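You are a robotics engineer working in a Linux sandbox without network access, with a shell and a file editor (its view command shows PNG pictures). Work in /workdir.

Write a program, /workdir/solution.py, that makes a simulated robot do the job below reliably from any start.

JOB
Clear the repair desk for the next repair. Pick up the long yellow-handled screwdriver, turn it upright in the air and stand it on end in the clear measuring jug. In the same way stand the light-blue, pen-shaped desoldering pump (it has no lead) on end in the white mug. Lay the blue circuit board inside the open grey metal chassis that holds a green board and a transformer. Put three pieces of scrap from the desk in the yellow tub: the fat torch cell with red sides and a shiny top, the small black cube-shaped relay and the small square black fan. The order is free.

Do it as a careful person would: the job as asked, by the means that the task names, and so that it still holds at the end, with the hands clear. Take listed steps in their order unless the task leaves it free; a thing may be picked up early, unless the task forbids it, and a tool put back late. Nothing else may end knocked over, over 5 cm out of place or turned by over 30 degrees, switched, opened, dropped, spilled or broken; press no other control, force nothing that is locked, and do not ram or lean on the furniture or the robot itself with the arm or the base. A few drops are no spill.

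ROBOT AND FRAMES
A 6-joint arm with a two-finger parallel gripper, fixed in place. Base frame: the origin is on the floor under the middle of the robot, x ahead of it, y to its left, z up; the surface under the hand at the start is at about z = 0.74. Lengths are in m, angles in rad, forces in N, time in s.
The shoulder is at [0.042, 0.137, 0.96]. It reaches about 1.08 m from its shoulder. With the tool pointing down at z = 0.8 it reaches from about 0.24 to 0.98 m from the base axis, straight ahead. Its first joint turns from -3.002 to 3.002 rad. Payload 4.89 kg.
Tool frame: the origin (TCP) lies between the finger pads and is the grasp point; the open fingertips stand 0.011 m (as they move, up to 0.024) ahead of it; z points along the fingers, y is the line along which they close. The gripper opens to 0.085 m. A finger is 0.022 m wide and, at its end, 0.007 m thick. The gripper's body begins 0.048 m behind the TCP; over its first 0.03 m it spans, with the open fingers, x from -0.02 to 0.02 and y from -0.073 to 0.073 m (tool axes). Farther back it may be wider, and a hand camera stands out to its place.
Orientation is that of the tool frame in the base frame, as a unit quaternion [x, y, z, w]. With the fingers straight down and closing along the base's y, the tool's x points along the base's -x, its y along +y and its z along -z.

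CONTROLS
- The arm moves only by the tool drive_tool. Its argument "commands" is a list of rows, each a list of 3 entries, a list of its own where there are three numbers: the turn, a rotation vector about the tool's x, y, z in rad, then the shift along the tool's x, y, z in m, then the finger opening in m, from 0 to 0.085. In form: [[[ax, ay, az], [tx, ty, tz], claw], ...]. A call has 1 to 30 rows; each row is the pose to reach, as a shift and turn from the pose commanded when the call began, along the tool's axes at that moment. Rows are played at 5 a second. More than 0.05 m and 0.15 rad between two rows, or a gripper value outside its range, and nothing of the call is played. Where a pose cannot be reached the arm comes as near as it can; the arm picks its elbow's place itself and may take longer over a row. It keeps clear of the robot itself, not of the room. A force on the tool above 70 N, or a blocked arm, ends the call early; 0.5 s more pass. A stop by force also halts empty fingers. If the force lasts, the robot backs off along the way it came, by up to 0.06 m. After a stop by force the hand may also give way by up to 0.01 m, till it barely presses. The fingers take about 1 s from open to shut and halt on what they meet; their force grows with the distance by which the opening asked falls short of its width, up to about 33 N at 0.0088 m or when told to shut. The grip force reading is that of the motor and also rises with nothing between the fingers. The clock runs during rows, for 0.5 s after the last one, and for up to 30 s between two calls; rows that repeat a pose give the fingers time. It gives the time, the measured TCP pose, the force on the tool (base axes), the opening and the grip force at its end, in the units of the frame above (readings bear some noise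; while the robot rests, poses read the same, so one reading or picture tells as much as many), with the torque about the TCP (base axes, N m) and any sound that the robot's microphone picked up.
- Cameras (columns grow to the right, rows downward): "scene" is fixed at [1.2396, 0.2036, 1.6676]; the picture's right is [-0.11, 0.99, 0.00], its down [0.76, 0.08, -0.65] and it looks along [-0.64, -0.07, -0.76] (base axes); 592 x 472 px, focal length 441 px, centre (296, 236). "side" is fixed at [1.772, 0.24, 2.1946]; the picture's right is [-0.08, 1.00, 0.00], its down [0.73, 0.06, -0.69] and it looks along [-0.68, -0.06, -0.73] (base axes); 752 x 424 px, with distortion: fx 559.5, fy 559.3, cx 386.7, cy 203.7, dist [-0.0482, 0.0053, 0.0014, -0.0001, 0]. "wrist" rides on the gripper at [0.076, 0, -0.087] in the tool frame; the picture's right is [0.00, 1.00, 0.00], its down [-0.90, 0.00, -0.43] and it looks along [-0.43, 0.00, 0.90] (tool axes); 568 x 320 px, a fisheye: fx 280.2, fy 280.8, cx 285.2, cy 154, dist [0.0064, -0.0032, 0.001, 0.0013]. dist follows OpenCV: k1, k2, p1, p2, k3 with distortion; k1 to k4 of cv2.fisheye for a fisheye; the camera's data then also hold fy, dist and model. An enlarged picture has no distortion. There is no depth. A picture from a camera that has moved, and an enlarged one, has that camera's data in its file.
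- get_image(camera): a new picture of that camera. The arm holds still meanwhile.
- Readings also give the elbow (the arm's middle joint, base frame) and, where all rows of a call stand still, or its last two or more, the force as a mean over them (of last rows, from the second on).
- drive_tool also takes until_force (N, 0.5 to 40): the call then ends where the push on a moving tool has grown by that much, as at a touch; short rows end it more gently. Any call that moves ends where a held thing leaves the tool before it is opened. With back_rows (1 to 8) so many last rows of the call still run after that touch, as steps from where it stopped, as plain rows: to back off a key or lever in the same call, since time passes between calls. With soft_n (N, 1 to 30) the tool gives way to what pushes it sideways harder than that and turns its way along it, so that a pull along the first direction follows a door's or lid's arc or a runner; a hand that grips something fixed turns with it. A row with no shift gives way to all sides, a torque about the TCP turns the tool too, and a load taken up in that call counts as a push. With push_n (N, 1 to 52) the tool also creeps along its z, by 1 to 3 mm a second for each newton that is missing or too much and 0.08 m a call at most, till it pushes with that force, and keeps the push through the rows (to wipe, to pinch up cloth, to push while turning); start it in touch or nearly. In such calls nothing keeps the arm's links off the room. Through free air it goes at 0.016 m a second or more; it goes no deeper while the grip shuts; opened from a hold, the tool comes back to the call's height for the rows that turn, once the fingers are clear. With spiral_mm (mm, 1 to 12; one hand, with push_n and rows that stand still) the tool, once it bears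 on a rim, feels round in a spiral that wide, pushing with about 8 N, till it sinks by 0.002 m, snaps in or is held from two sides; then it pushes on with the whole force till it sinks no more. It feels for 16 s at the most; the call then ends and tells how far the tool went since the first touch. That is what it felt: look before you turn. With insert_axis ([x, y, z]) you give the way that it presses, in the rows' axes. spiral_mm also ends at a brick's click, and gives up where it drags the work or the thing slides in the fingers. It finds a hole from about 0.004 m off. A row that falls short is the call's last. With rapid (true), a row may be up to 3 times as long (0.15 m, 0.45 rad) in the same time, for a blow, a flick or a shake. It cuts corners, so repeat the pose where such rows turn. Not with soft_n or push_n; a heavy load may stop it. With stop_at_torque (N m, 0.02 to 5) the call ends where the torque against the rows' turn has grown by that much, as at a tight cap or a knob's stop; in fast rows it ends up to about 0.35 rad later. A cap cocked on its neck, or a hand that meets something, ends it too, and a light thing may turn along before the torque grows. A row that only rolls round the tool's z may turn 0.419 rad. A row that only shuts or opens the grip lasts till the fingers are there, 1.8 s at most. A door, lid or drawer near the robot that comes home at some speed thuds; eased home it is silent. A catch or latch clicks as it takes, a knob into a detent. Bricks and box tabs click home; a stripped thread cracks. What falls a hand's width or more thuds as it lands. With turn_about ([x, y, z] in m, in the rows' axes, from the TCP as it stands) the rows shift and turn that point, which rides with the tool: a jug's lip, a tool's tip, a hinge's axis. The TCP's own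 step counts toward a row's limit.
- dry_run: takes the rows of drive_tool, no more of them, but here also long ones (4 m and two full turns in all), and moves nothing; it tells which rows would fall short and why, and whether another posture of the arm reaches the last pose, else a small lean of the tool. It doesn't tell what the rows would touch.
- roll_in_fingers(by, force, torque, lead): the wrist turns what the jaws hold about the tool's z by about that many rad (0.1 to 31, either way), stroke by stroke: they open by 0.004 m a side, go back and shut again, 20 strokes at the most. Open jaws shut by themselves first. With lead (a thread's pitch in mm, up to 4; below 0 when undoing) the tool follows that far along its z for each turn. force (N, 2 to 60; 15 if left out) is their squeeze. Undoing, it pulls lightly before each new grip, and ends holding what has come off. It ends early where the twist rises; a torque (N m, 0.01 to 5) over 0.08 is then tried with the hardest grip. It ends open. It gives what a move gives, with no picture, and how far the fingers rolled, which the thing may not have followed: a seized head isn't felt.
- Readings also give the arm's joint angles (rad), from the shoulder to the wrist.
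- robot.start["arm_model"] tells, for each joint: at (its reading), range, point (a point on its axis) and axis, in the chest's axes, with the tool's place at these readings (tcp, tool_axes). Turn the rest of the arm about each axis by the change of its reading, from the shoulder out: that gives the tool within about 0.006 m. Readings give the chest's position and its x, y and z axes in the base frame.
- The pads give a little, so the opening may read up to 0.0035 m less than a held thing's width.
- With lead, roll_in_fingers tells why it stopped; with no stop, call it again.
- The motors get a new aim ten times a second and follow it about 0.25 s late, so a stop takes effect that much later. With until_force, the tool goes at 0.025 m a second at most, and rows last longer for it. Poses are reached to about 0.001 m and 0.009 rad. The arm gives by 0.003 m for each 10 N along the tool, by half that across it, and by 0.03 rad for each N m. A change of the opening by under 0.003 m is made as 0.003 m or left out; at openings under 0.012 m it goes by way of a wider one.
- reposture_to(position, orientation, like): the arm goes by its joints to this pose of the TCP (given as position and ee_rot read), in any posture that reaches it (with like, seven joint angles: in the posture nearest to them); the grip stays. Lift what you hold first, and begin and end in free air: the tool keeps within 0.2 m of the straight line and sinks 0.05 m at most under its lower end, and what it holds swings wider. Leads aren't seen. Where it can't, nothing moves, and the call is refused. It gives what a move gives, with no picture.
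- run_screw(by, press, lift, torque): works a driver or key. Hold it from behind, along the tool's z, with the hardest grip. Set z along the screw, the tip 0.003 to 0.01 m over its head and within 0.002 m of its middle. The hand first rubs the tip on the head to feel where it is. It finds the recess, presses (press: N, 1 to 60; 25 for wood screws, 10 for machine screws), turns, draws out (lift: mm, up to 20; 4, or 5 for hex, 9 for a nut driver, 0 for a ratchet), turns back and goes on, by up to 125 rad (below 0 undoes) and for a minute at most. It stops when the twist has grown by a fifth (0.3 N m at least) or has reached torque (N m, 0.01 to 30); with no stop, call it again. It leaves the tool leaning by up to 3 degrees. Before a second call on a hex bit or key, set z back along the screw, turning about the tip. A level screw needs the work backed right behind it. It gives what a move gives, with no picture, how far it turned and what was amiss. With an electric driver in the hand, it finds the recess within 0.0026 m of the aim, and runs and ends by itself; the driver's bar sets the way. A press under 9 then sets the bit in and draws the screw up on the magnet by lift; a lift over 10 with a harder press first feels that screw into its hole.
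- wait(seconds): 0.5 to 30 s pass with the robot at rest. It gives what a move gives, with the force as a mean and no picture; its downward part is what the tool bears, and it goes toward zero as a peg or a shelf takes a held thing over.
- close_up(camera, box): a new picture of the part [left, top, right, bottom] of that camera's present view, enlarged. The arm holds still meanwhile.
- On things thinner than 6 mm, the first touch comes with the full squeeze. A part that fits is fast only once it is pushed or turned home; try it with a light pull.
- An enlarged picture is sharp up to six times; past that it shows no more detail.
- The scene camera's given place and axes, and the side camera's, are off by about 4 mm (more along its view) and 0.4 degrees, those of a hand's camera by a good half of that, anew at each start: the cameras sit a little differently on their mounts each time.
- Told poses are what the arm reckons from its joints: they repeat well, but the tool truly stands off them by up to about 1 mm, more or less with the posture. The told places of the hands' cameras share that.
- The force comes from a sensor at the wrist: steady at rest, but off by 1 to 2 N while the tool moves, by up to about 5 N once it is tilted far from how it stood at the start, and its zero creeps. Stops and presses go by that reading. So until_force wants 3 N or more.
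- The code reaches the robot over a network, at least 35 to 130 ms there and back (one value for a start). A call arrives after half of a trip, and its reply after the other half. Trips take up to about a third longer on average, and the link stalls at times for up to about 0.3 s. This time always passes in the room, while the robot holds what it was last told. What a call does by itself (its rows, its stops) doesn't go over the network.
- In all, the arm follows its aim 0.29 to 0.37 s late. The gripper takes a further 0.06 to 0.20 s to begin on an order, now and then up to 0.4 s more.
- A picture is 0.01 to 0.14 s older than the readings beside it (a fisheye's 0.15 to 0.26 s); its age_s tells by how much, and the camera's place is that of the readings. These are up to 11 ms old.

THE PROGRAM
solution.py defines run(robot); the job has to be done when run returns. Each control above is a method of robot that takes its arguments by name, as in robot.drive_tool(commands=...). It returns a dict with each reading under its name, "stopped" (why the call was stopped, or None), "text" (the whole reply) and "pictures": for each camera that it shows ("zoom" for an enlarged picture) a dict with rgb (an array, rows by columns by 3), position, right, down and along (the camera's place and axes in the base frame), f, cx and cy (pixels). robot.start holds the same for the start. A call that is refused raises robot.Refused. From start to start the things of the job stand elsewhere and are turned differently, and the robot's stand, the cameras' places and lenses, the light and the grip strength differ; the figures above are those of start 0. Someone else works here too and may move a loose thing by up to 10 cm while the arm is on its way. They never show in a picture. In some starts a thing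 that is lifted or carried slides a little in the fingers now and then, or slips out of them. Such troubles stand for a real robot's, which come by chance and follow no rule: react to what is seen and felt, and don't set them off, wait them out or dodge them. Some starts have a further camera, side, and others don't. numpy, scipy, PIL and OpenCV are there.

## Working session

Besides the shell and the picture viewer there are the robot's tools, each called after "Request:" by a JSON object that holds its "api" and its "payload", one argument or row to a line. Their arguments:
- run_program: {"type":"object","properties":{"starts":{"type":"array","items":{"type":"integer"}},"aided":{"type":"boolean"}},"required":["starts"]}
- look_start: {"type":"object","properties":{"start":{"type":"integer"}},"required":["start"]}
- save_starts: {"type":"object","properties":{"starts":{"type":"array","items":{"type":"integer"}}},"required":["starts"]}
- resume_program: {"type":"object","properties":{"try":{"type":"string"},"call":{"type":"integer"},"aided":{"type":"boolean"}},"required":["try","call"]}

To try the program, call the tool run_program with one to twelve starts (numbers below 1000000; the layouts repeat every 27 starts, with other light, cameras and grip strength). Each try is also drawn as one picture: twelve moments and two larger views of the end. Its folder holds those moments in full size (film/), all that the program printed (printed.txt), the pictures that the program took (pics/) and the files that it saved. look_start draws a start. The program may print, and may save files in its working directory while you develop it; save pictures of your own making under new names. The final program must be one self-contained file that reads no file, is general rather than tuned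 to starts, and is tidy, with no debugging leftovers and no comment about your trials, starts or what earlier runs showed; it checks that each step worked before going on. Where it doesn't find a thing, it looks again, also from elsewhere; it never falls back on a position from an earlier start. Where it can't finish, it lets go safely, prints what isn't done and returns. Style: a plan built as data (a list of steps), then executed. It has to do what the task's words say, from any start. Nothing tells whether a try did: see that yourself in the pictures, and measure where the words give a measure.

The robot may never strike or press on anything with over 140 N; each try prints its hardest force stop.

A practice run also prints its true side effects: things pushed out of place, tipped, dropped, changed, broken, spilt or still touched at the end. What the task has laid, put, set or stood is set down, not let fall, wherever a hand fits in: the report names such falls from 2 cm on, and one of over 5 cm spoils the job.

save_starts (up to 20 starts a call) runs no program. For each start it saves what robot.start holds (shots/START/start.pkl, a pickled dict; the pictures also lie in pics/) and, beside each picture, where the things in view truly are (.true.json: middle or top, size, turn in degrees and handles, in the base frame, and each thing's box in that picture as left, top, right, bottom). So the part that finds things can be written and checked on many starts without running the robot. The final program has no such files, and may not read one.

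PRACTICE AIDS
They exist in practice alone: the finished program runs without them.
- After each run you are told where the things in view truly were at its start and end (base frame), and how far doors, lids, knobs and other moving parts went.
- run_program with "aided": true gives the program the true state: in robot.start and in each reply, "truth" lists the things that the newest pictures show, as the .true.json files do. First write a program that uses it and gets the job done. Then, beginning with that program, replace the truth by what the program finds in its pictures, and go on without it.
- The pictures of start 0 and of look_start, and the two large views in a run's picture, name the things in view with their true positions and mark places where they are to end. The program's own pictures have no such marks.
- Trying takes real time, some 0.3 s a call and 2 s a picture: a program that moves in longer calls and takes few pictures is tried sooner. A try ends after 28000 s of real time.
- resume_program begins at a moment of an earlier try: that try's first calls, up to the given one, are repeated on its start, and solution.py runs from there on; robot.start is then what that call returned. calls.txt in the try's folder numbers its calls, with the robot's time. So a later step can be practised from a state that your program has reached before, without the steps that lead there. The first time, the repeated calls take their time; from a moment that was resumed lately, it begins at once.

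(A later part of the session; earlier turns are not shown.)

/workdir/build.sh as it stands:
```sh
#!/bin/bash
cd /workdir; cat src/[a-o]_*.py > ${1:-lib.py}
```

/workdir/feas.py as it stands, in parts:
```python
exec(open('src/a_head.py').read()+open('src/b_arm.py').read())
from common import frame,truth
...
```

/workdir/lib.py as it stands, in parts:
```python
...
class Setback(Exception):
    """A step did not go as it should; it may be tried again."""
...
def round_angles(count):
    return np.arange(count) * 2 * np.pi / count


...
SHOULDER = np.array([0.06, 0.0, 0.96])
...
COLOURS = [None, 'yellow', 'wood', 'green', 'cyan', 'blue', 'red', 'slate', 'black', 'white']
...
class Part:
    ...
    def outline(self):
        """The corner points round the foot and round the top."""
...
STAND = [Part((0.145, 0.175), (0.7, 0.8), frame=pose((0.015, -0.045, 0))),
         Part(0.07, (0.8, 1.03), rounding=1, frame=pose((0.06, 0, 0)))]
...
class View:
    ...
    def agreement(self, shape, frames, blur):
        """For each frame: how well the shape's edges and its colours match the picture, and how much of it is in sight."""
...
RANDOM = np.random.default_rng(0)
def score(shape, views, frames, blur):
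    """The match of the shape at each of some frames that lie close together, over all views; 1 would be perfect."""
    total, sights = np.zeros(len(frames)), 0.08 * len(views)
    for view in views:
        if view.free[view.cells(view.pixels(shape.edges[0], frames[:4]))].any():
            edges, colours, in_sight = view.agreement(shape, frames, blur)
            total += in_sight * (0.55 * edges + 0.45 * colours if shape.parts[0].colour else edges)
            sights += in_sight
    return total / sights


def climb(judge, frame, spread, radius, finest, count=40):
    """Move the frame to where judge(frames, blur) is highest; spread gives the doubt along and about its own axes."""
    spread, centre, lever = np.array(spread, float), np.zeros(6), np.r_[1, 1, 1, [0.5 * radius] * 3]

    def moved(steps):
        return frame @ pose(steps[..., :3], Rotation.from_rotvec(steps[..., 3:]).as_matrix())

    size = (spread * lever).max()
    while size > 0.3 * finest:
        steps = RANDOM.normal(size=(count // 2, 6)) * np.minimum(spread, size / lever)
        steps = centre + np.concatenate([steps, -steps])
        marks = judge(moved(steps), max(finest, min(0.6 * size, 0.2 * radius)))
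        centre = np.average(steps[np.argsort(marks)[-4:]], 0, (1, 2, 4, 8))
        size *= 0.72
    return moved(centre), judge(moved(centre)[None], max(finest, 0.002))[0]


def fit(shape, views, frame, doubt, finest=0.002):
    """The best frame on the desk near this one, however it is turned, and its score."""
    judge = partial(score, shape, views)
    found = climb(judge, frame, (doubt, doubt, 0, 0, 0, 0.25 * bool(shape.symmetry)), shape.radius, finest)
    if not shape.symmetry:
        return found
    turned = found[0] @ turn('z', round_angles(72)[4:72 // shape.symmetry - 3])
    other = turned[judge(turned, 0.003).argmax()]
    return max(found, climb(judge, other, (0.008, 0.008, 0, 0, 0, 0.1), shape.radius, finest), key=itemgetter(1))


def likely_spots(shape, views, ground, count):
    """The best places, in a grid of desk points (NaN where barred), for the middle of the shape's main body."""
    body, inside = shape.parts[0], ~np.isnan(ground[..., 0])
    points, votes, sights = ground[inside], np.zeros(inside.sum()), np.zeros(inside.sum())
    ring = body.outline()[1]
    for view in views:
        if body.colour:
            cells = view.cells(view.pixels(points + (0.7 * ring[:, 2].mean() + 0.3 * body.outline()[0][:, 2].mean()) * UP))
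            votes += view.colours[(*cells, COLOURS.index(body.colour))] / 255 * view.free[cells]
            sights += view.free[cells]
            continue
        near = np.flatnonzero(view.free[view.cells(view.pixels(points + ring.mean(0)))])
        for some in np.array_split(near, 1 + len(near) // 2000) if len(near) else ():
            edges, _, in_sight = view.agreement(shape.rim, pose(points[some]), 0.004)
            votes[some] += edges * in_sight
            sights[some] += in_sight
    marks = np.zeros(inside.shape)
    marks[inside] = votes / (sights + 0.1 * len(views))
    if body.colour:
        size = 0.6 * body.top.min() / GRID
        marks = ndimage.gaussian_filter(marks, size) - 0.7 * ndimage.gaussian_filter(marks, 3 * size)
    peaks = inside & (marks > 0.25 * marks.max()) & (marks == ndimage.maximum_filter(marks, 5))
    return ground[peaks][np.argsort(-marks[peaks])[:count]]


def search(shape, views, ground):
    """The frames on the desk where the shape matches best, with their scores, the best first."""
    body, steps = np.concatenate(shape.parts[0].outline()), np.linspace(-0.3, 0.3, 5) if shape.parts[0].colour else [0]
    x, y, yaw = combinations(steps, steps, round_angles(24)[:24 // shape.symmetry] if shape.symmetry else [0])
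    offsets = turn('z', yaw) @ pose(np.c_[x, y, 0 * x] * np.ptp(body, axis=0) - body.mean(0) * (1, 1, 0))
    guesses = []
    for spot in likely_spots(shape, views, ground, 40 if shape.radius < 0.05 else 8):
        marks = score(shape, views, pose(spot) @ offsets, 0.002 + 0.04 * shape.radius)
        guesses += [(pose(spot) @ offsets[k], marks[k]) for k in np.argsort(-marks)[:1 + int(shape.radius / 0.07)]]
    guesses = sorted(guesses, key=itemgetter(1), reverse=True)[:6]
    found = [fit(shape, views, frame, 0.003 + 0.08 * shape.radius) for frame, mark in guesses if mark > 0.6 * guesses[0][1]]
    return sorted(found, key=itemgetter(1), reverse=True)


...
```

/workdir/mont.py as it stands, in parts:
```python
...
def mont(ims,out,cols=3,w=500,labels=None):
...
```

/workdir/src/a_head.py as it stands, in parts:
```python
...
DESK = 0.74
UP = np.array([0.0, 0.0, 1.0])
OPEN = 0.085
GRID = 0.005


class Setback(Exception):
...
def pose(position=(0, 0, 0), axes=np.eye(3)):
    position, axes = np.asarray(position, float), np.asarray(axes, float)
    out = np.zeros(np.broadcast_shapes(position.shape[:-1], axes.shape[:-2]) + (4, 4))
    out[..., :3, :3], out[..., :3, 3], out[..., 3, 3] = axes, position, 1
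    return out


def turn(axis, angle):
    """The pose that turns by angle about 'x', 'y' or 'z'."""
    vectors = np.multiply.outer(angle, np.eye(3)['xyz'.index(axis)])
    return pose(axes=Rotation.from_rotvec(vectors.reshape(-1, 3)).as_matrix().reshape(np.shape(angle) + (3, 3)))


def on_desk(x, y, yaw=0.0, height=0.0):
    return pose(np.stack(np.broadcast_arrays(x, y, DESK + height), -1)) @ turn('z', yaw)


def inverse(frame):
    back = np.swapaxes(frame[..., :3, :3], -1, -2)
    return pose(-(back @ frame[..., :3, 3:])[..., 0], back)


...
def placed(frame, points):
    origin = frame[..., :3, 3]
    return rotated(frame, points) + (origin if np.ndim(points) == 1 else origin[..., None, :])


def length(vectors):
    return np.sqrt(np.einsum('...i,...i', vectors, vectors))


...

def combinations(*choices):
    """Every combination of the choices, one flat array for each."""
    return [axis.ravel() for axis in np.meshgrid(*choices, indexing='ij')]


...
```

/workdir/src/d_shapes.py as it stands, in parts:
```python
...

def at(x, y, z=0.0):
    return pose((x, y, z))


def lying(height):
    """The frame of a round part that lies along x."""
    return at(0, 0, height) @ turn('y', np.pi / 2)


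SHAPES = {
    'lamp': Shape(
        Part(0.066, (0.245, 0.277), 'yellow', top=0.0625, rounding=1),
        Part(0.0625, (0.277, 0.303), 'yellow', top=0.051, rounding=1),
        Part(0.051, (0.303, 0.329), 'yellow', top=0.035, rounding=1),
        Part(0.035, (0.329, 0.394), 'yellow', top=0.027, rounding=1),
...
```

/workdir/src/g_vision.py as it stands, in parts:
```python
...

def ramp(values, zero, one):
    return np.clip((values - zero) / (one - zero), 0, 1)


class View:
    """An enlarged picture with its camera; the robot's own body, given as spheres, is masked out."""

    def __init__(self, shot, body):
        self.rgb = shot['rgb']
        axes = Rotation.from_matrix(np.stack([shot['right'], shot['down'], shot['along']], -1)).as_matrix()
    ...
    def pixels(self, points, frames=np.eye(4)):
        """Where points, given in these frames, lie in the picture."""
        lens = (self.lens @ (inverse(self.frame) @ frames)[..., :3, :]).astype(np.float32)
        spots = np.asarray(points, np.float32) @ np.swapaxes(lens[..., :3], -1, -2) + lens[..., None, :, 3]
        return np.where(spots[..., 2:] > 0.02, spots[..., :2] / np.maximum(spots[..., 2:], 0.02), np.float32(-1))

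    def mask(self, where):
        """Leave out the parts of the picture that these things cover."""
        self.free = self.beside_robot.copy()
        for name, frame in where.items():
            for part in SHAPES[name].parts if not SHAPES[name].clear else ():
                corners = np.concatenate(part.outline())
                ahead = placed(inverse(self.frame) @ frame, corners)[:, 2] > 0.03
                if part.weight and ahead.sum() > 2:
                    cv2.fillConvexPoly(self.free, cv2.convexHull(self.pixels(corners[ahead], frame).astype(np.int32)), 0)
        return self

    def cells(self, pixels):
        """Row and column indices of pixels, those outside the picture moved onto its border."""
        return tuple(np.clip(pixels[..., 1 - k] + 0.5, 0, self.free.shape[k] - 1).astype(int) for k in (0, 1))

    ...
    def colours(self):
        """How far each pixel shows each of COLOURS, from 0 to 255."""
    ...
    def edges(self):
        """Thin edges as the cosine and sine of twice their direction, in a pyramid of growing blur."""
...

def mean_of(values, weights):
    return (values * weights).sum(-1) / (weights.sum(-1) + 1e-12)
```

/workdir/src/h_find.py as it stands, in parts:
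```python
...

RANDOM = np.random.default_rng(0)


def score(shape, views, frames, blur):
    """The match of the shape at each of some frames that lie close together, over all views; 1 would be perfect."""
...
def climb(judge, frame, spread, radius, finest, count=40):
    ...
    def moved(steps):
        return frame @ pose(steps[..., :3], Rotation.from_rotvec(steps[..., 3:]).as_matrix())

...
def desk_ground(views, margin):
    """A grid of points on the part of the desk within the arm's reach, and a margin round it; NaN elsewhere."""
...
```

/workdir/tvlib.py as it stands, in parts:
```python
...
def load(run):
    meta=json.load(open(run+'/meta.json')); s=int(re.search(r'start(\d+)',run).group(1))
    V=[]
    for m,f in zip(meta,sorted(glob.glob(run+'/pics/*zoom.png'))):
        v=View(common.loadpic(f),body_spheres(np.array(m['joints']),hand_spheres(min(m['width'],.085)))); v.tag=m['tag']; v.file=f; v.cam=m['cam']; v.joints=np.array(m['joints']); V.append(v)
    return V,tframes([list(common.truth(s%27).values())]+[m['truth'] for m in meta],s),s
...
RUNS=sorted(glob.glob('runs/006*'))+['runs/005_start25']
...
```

```bash
cd /workdir
python3 - <<'E'
s=open('src/a_head.py').read()
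s=s.replace("GRID = 0.005\n","GRID = 0.005\nRANDOM = np.random.default_rng(0)\n")
s=s.replace('''def on_desk(''','''def at(x, y, z=0.0):
    return pose(np.stack(np.broadcast_arrays(x, y, z), -1))


def twisted(vectors):
    return pose(axes=Rotation.from_rotvec(vectors).as_matrix())


def on_desk(''')
s=s.replace("""def on_desk(x, y, yaw=0.0, height=0.0):
    return pose(np.stack(np.broadcast_arrays(x, y, DESK + height), -1)) @ turn('z', yaw)""","""def on_desk(x, y, yaw=0.0):
    return at(x, y, DESK) @ turn('z', yaw)""")
s=s.replace('''def combinations(''','''def ramp(values, zero, one):
    return np.clip((values - zero) / (one - zero), 0, 1)


def mean_of(values, weights):
    return (values * weights).sum(-1) / (weights.sum(-1) + 1e-12)


def combinations(''')
open('src/a_head.py','w').write(s)

s=open('src/g_vision.py').read()
s=s.replace('''def ramp(values, zero, one):
    return np.clip((values - zero) / (one - zero), 0, 1)


''','').replace('''

def mean_of(values, weights):
    return (values * weights).sum(-1) / (weights.sum(-1) + 1e-12)
''','\n')
a=s.index("    def mask("); b=s.index("    def cells(")
s=s[:a]+'''    def cover(self, where):
        """The pixels that these things cover."""
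        covered = np.zeros_like(self.beside_robot)
        for name, frame in where.items():
            points = SHAPES[name].edges[0]
            points = points[placed(inverse(self.frame) @ frame, points)[:, 2] > 0.03]
            if len(points):
                cv2.fillConvexPoly(covered, cv2.convexHull(self.pixels(points, frame).astype(np.int32)), 1)
        return covered

    def without(self, where):
        """This view, from now on leaving out what these things hide."""
        self.free = self.beside_robot > self.cover({name: where[name] for name in where if not SHAPES[name].clear})
        return self

'''+s[b:]
open('src/g_vision.py','w').write(s)

s=open('src/h_find.py').read()
s=s.replace("RANDOM = np.random.default_rng(0)\n\n\n","")
s=s.replace("frame @ pose(steps[..., :3], Rotation.from_rotvec(steps[..., 3:]).as_matrix())","frame @ pose(steps[..., :3]) @ twisted(steps[..., 3:])")
s+='''

class Clutter:
    """The low things that have no shape of their own here: the space through which no view shows bare desk."""

    def __init__(self, views, ground, where):
        inside = ~np.isnan(ground[..., 0])
        self.origin = np.r_[np.nanmin(ground[..., :2], (0, 1)), DESK]
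        points = ground[inside][:, None] + np.outer(np.arange(26) * GRID, UP)
        votes = np.zeros(points.shape[:2])
        for view in views:
            votes += self.evidence(view, ground[ndimage.binary_erosion(inside, iterations=10)], where)[
                view.cells(view.pixels(points))]
        filled = np.zeros(inside.shape + (50,), bool)
        filled[inside, :26] = np.cumprod(votes > 0, 1)
        filled = ndimage.binary_opening(filled, np.ones((2, 2, 1)))
        self.gaps = (GRID * ndimage.distance_transform_edt(~filled)).astype(np.float32)

    @staticmethod
    def evidence(view, desk, where):
        """For each pixel: 1 where it shows an unknown thing on the desk, below 0 where bare desk, else 0."""
        smooth = cv2.GaussianBlur(np.log(view.rgb.astype(np.float32) + 20), (0, 0), 1.3)
        steep = length(cv2.morphologyEx(smooth, cv2.MORPH_GRADIENT, np.ones((3, 3)))) > 0.1
        tinted = view.colours[..., 1:COLOURS.index('slate')].max(-1) > 128
        patches = ndimage.label(~steep & ~tinted & (view.rgb[..., 2] > 50))[0]
        bare = (patches > 0) & (np.bincount(patches.ravel())[patches] > 4000)
        bare = cv2.morphologyEx(bare.astype(np.uint8), cv2.MORPH_CLOSE, np.ones((9, 9)))
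        spots = view.pixels(desk).astype(np.int32)
        on_top = cv2.fillConvexPoly(np.zeros_like(bare), cv2.convexHull(spots[(spots != -1).any(1)]), 1)
        telling = on_top & view.beside_robot > cv2.dilate(view.cover(where), np.ones((17, 17)))
        return np.where(cv2.dilate(bare, np.ones((5, 5))) & on_top & view.beside_robot, -3, telling)

    def distance(self, points):
        return ndimage.map_coordinates(self.gaps, ((points - self.origin) / GRID).T, order=1, cval=0.2)

'''
open('src/h_find.py','w').write(s)

s=open('src/d_shapes.py').read()
s=s.replace('''def at(x, y, z=0.0):
    return pose((x, y, z))


''','')
open('src/d_shapes.py','w').write(s)
s=open('tv.py').read()
s=s.replace("v.mask(","v.without(")
open('tv.py','w').write(s)
E
./build.sh; cat > tmp.py <<'E'
from tvlib import *
ims=[];lab=[]
for run in [RUNS[0],RUNS[4],RUNS[6]]:
    V,F,s=load(run); V=[v for v in V if v.tag in('survey','tile')]
    G=desk_ground(V,.03); t=time.time(); C=Clutter(V,G,F); print(time.time()-t)
    H=(C.gaps==0).sum(-1)*GRID
    im=cv2.applyColorMap((H/.13*255).astype(np.uint8),cv2.COLORMAP_TURBO); im[H==0]=255; im[np.isnan(G[...,0])]=180; im=cv2.resize(im,None,fx=3,fy=3,interpolation=0)
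    for n,f in F.items():
        p=(placed(f,SHAPES[n].edges[0])[:,:2]-C.origin[:2])/GRID*3; cv2.polylines(im,[cv2.convexHull(p[:,::-1].astype(np.int32))],1,(0,0,0),1)
    ims.append(im)
    for v in (V[4],V[-1]):
        e=Clutter.evidence(v,G[ndimage.binary_erosion(~np.isnan(G[...,0]),iterations=10)],F); a=v.rgb[...,::-1].copy(); a[e>0,2]=255; a[e==0]//=2; ims.append(a)
mont(ims,'v/a.png',3,560)
E
python3 tmp.py
```

```text
2.0957560539245605
2.0814878940582275
1.7089440822601318
```

View /workdir/v/a.png

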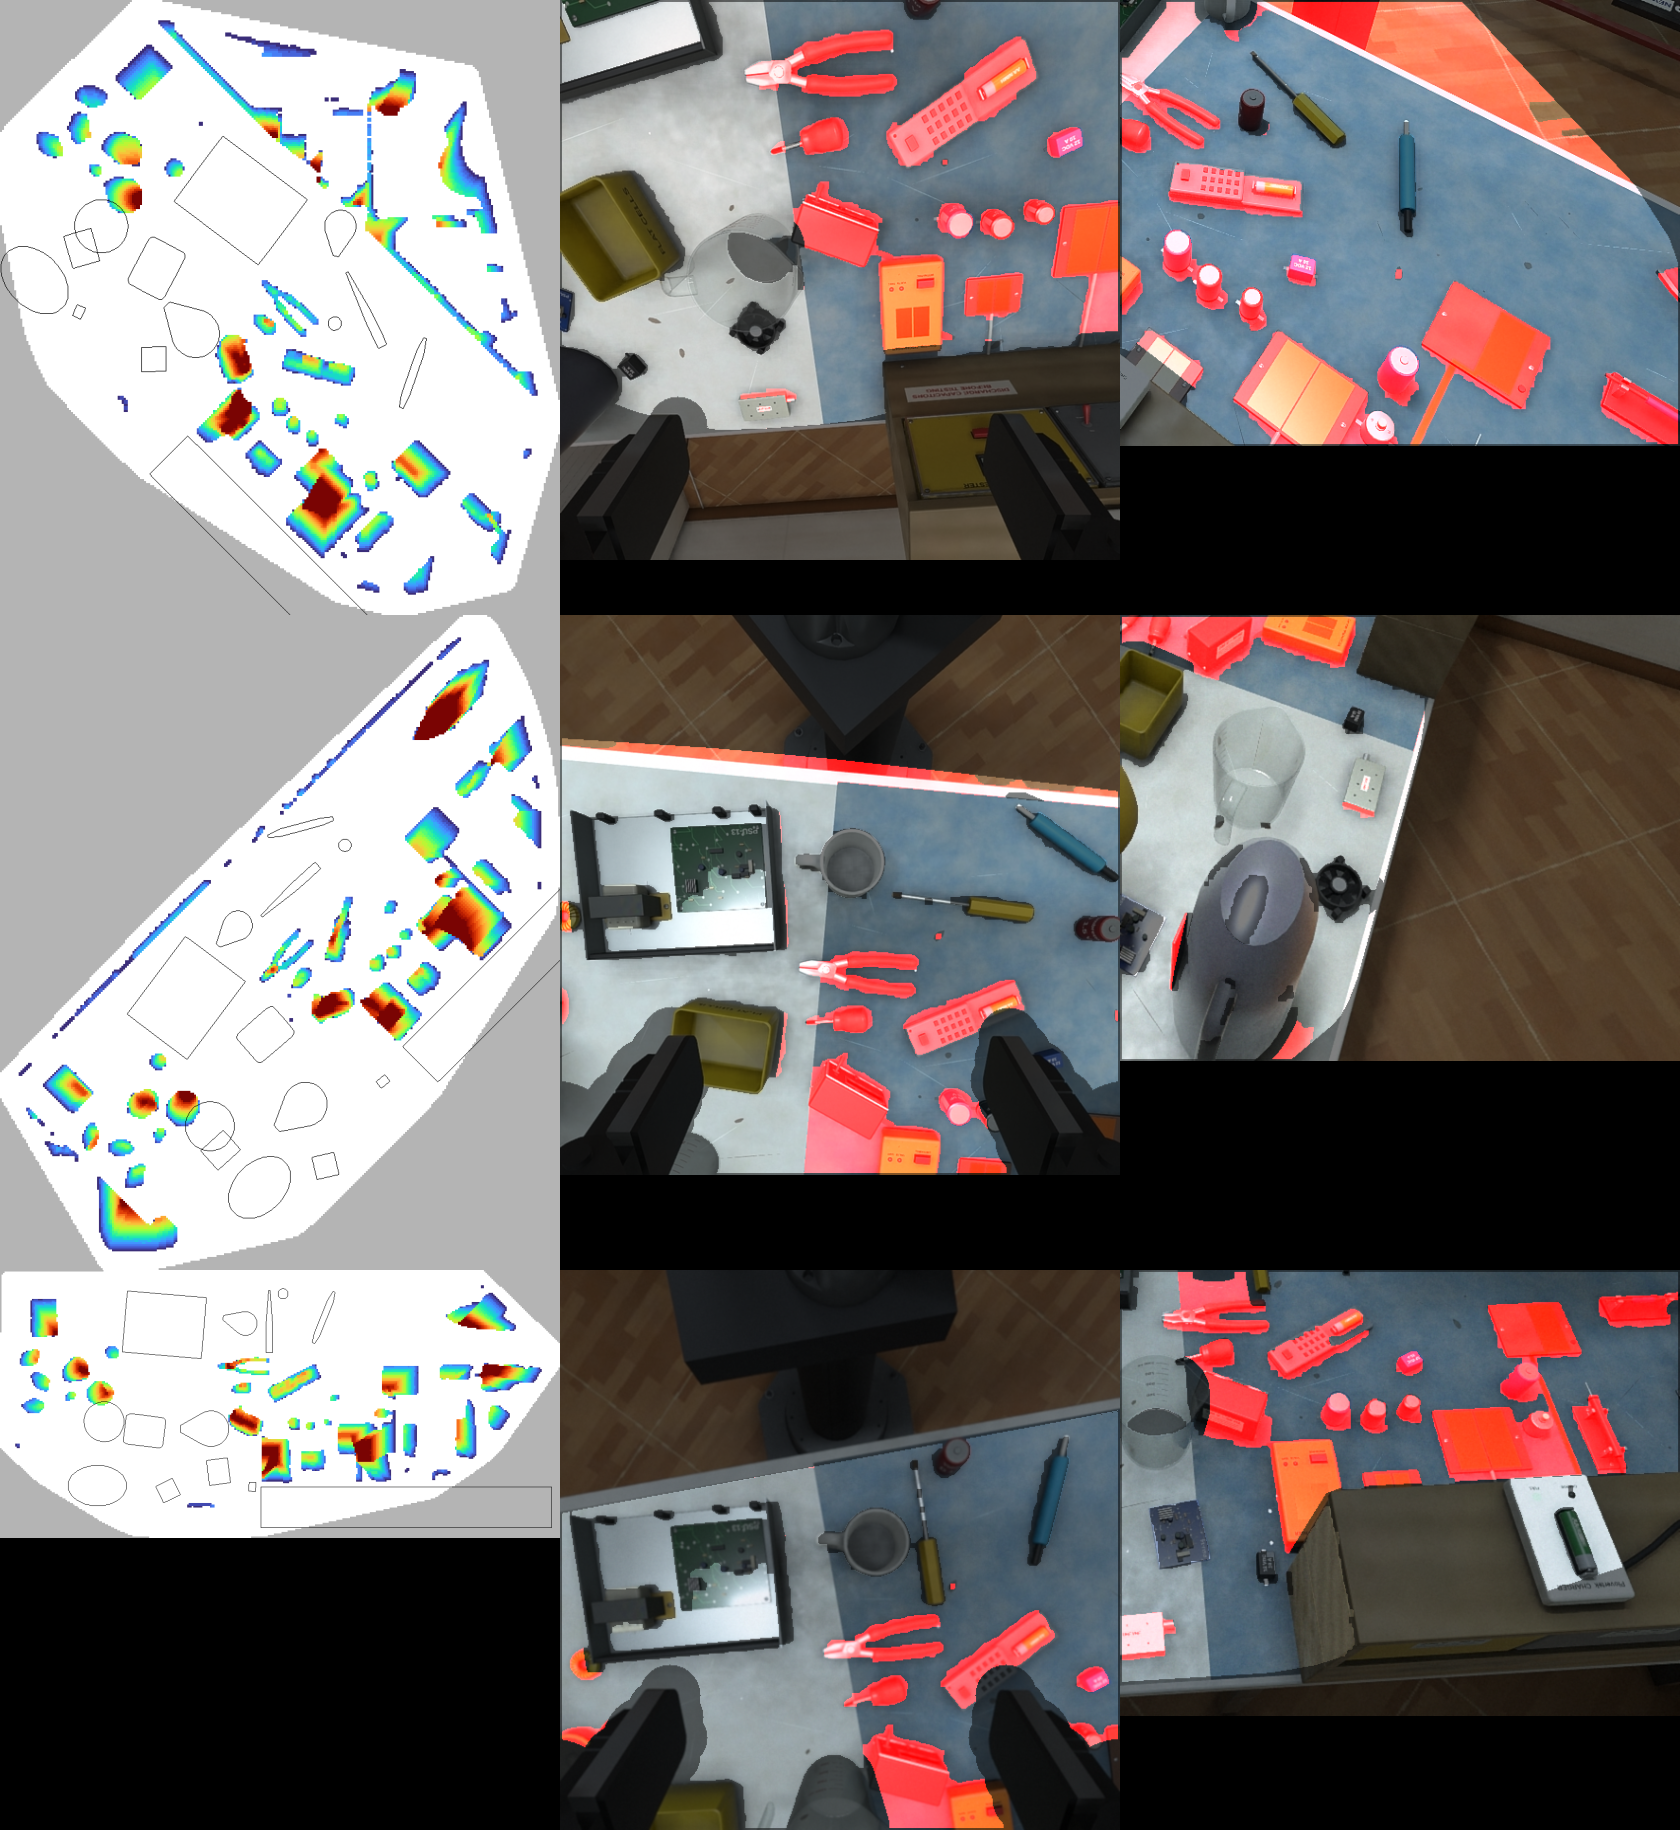

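```bash
cd /workdir && cat > src/h_find.py <<'E'

# ---------------------------------------------------------------- finding things

def score(shape, views, frames, blur):
    """The match of the shape at each of some frames that lie close together, over all views; 1 would be perfect."""
    total, sights = np.zeros(len(frames)), 0.08 * len(views)
    for view in views:
        if view.free[view.cells(view.pixels(shape.edges[0], frames[:4]))].any():
            edges, colours, in_sight = view.agreement(shape, frames, blur)
            total += in_sight * (0.55 * edges + 0.45 * colours if shape.parts[0].colour else edges)
            sights += in_sight
    return total / sights


def climb(judge, frame, spread, radius, finest, count=40):
    """Move the frame to where judge(frames, blur) is highest; spread gives the doubt along and about its own axes."""
    spread, centre, lever = np.array(spread, float), np.zeros(6), np.r_[1, 1, 1, [0.5 * radius] * 3]

    def moved(steps):
        return frame @ pose(steps[..., :3]) @ twisted(steps[..., 3:])

    size = (spread * lever).max()
    while size > 0.3 * finest:
        steps = RANDOM.normal(size=(count // 2, 6)) * np.minimum(spread, size / lever)
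        steps = centre + np.concatenate([steps, -steps])
        marks = judge(moved(steps), max(finest, min(0.6 * size, 0.2 * radius)))
        centre = np.average(steps[np.argsort(marks)[-4:]], 0, (1, 2, 4, 8))
        size *= 0.72
    return moved(centre), judge(moved(centre)[None], finest)[0]


def fit(shape, views, frame, doubt, finest):
    """The best frame on the desk near this one, however it is turned, and its score."""
    judge = partial(score, shape, views)
    found = climb(judge, frame, (doubt, doubt, 0, 0, 0, 0.25 * bool(shape.symmetry)), shape.radius, finest)
    if not shape.symmetry:
        return found
    turned = found[0] @ turn('z', round_angles(72)[4:72 // shape.symmetry - 3])
    other = turned[judge(turned, 0.003).argmax()]
    return max(found, climb(judge, other, (0.006, 0.006, 0, 0, 0, 0.1), shape.radius, finest), key=itemgetter(1))


def likely_spots(shape, views, ground, count):
    """The best places, in a grid of desk points (NaN where barred), for the middle of the shape's main body."""
    body, inside = shape.parts[0], ~np.isnan(ground[..., 0])
    points, votes, sights = ground[inside], np.zeros(inside.sum()), np.zeros(inside.sum())
    foot, top = (ring[:, 2].mean() for ring in body.outline())
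    for view in views:
        cells = view.cells(view.pixels(points + (0.7 * top + 0.3 * foot) * UP))
        if body.colour:
            votes += view.colours[(*cells, COLOURS.index(body.colour))] / 255 * view.free[cells]
            sights += view.free[cells]
            continue
        near = np.flatnonzero(view.free[cells])
        for some in np.array_split(near, 1 + len(near) // 2000) if len(near) else ():
            edges, _, in_sight = view.agreement(shape.rim, pose(points[some]), 0.004)
            votes[some] += edges * in_sight
            sights[some] += in_sight
    marks = np.zeros(inside.shape)
    marks[inside] = votes / (sights + 0.2 + 0.08 * len(views))
    if body.colour:
        size = 0.6 * body.top.min() / GRID
        marks = ndimage.gaussian_filter(marks, size) - 0.7 * ndimage.gaussian_filter(marks, 3 * size)
    peaks = inside & (marks > 0.01 + 0.25 * marks.max()) & (marks == ndimage.maximum_filter(marks, 5))
    return ground[peaks][np.argsort(-marks[peaks])[:count]]


def search(shape, views, ground, finest):
    """The frames on the desk where the shape matches best, with their scores, the best first."""
    body, steps = np.concatenate(shape.parts[0].outline()), np.linspace(-0.3, 0.3, 5) if shape.parts[0].colour else [0]
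    x, y, yaw = combinations(steps, steps, round_angles(24)[:24 // shape.symmetry] if shape.symmetry else [0])
    offsets = turn('z', yaw) @ pose(np.c_[x, y, 0 * x] * np.ptp(body, axis=0) - body.mean(0) * (1, 1, 0))
    guesses = []
    for spot in likely_spots(shape, views, ground, 40 if shape.radius < 0.05 else 8):
        marks = score(shape, views, pose(spot) @ offsets, 0.002 + 0.04 * shape.radius)
        guesses += [(pose(spot) @ offsets[k], marks[k]) for k in np.argsort(-marks)[:1 + int(shape.radius / 0.07)]]
    guesses = sorted(guesses, key=itemgetter(1), reverse=True)[:6]
    found = [fit(shape, views, frame, 0.003 + 0.08 * shape.radius, finest)
             for frame, mark in guesses if mark > 0.6 * guesses[0][1]]
    return sorted(found, key=itemgetter(1), reverse=True)


class Desk:
    """The part of the desk top that lies within the arm's reach, told from the floor by its colour."""

    def __init__(self, views):
        x, y = np.meshgrid(*[np.arange(-1.3, 1.4, GRID)] * 2, indexing='ij')
        self.points, votes = np.stack([x, y, 0 * x + DESK], -1), np.zeros(x.shape)
        for view in views:
            cells = view.cells(view.pixels(self.points))
            red, _, blue = np.moveaxis(cv2.blur(view.rgb, (5, 5))[cells], -1, 0)
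            votes += view.beside_robot[cells] * np.where(blue > 0.92 * red, blue > 85, -0.5)
        near = (length(self.points[..., :2] - SHOULDER[:2]) < 1.1) & (STAND[0].distance(self.points) > 0.08)
        plain = ndimage.binary_opening(near & (votes > 0), np.ones((7, 7)))
        patches = ndimage.label(ndimage.binary_dilation(plain, iterations=8))[0] * plain
        largest = np.argwhere(patches == 1 + np.bincount(patches.ravel(), minlength=2)[1:].argmax())
        if not len(largest):
            raise Setback('the desk is not to be seen')
        hull = cv2.fillConvexPoly(np.zeros(x.shape, np.uint8), cv2.convexHull(largest[:, ::-1].astype(np.int32)), 1)
        self.beyond = GRID * (ndimage.distance_transform_edt(hull == 0) - ndimage.distance_transform_edt(hull))

    def ground(self, margin, centre=SHOULDER, radius=2.0):
        """The grid points within a margin of the desk and a radius of the centre; NaN between them."""
        inside = (self.beyond < margin) & (length(self.points[..., :2] - centre[:2]) < radius)
        return np.where(inside[..., None], self.points, np.nan)[ndimage.find_objects(inside.astype(int))[0]]


class Clutter:
    """The low things that have no shape of their own here: the space through which no view shows bare desk."""

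    def __init__(self, views, desk, where):
        ground = desk.ground(0.05)
        inside = ~np.isnan(ground[..., 0])
        self.origin = np.nanmin(ground, (0, 1))
        points = ground[inside][:, None] + np.outer(np.arange(20) * GRID, UP)
        votes = sum(self.evidence(view, desk, where)[view.cells(view.pixels(points))] for view in views)
        filled = np.zeros(inside.shape + (46,), bool)
        filled[inside, :20] = np.cumprod(votes > 0, 1)
        filled = ndimage.binary_opening(filled, np.ones((2, 2, 1)))
        self.gaps = (GRID * ndimage.distance_transform_edt(~filled)).astype(np.float32)

    @staticmethod
    def evidence(view, desk, where):
        """For each pixel: 1 where it shows an unknown thing on the desk, below 0 where bare desk, else 0."""
        smooth = cv2.GaussianBlur(np.log(view.rgb.astype(np.float32) + 20), (0, 0), 1.3)
        steep = length(cv2.morphologyEx(smooth, cv2.MORPH_GRADIENT, np.ones((5, 5)))) > 0.12
        tinted = view.colours[..., 1:COLOURS.index('slate')].max(-1) > 128
        patches = ndimage.label(~steep & ~tinted & (view.rgb[..., 2] > 50))[0]
        bare = (patches > 0) & (np.bincount(patches.ravel())[patches] > 4000)
        bare = cv2.erode(cv2.dilate(bare.astype(np.uint8), np.ones((15, 15))), np.ones((7, 7)))
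        spots = view.pixels(desk.points[desk.beyond < -0.02]).astype(np.int32)
        spots, on_top = spots[(spots != -1).any(1)], np.zeros_like(bare)
        if len(spots):
            cv2.fillConvexPoly(on_top, cv2.convexHull(spots), 1)
        unknown = cv2.dilate(view.cover(where), np.ones((17, 17))) == 0
        return (on_top & view.beside_robot) * np.where(bare, -3, unknown.astype(int))

    def distance(self, points):
        return ndimage.map_coordinates(self.gaps, ((points - self.origin) / GRID).T, order=1, cval=0.2)

E
./build.sh; sed -i 's/G=desk_ground(V,.03); t=time.time(); C=Clutter(V,G,F)/D=Desk(V);G=D.ground(.05); t=time.time(); C=Clutter(V,D,F)/; s/^    for v in (V\[4\],V\[-1\]):/    for v in ():/; s/for run in \[.*\]:/for run in RUNS[:8]:/; s/3,560/4,480/' tmp.py; python3 tmp.py >/dev/null
```

```text
(no output)
```

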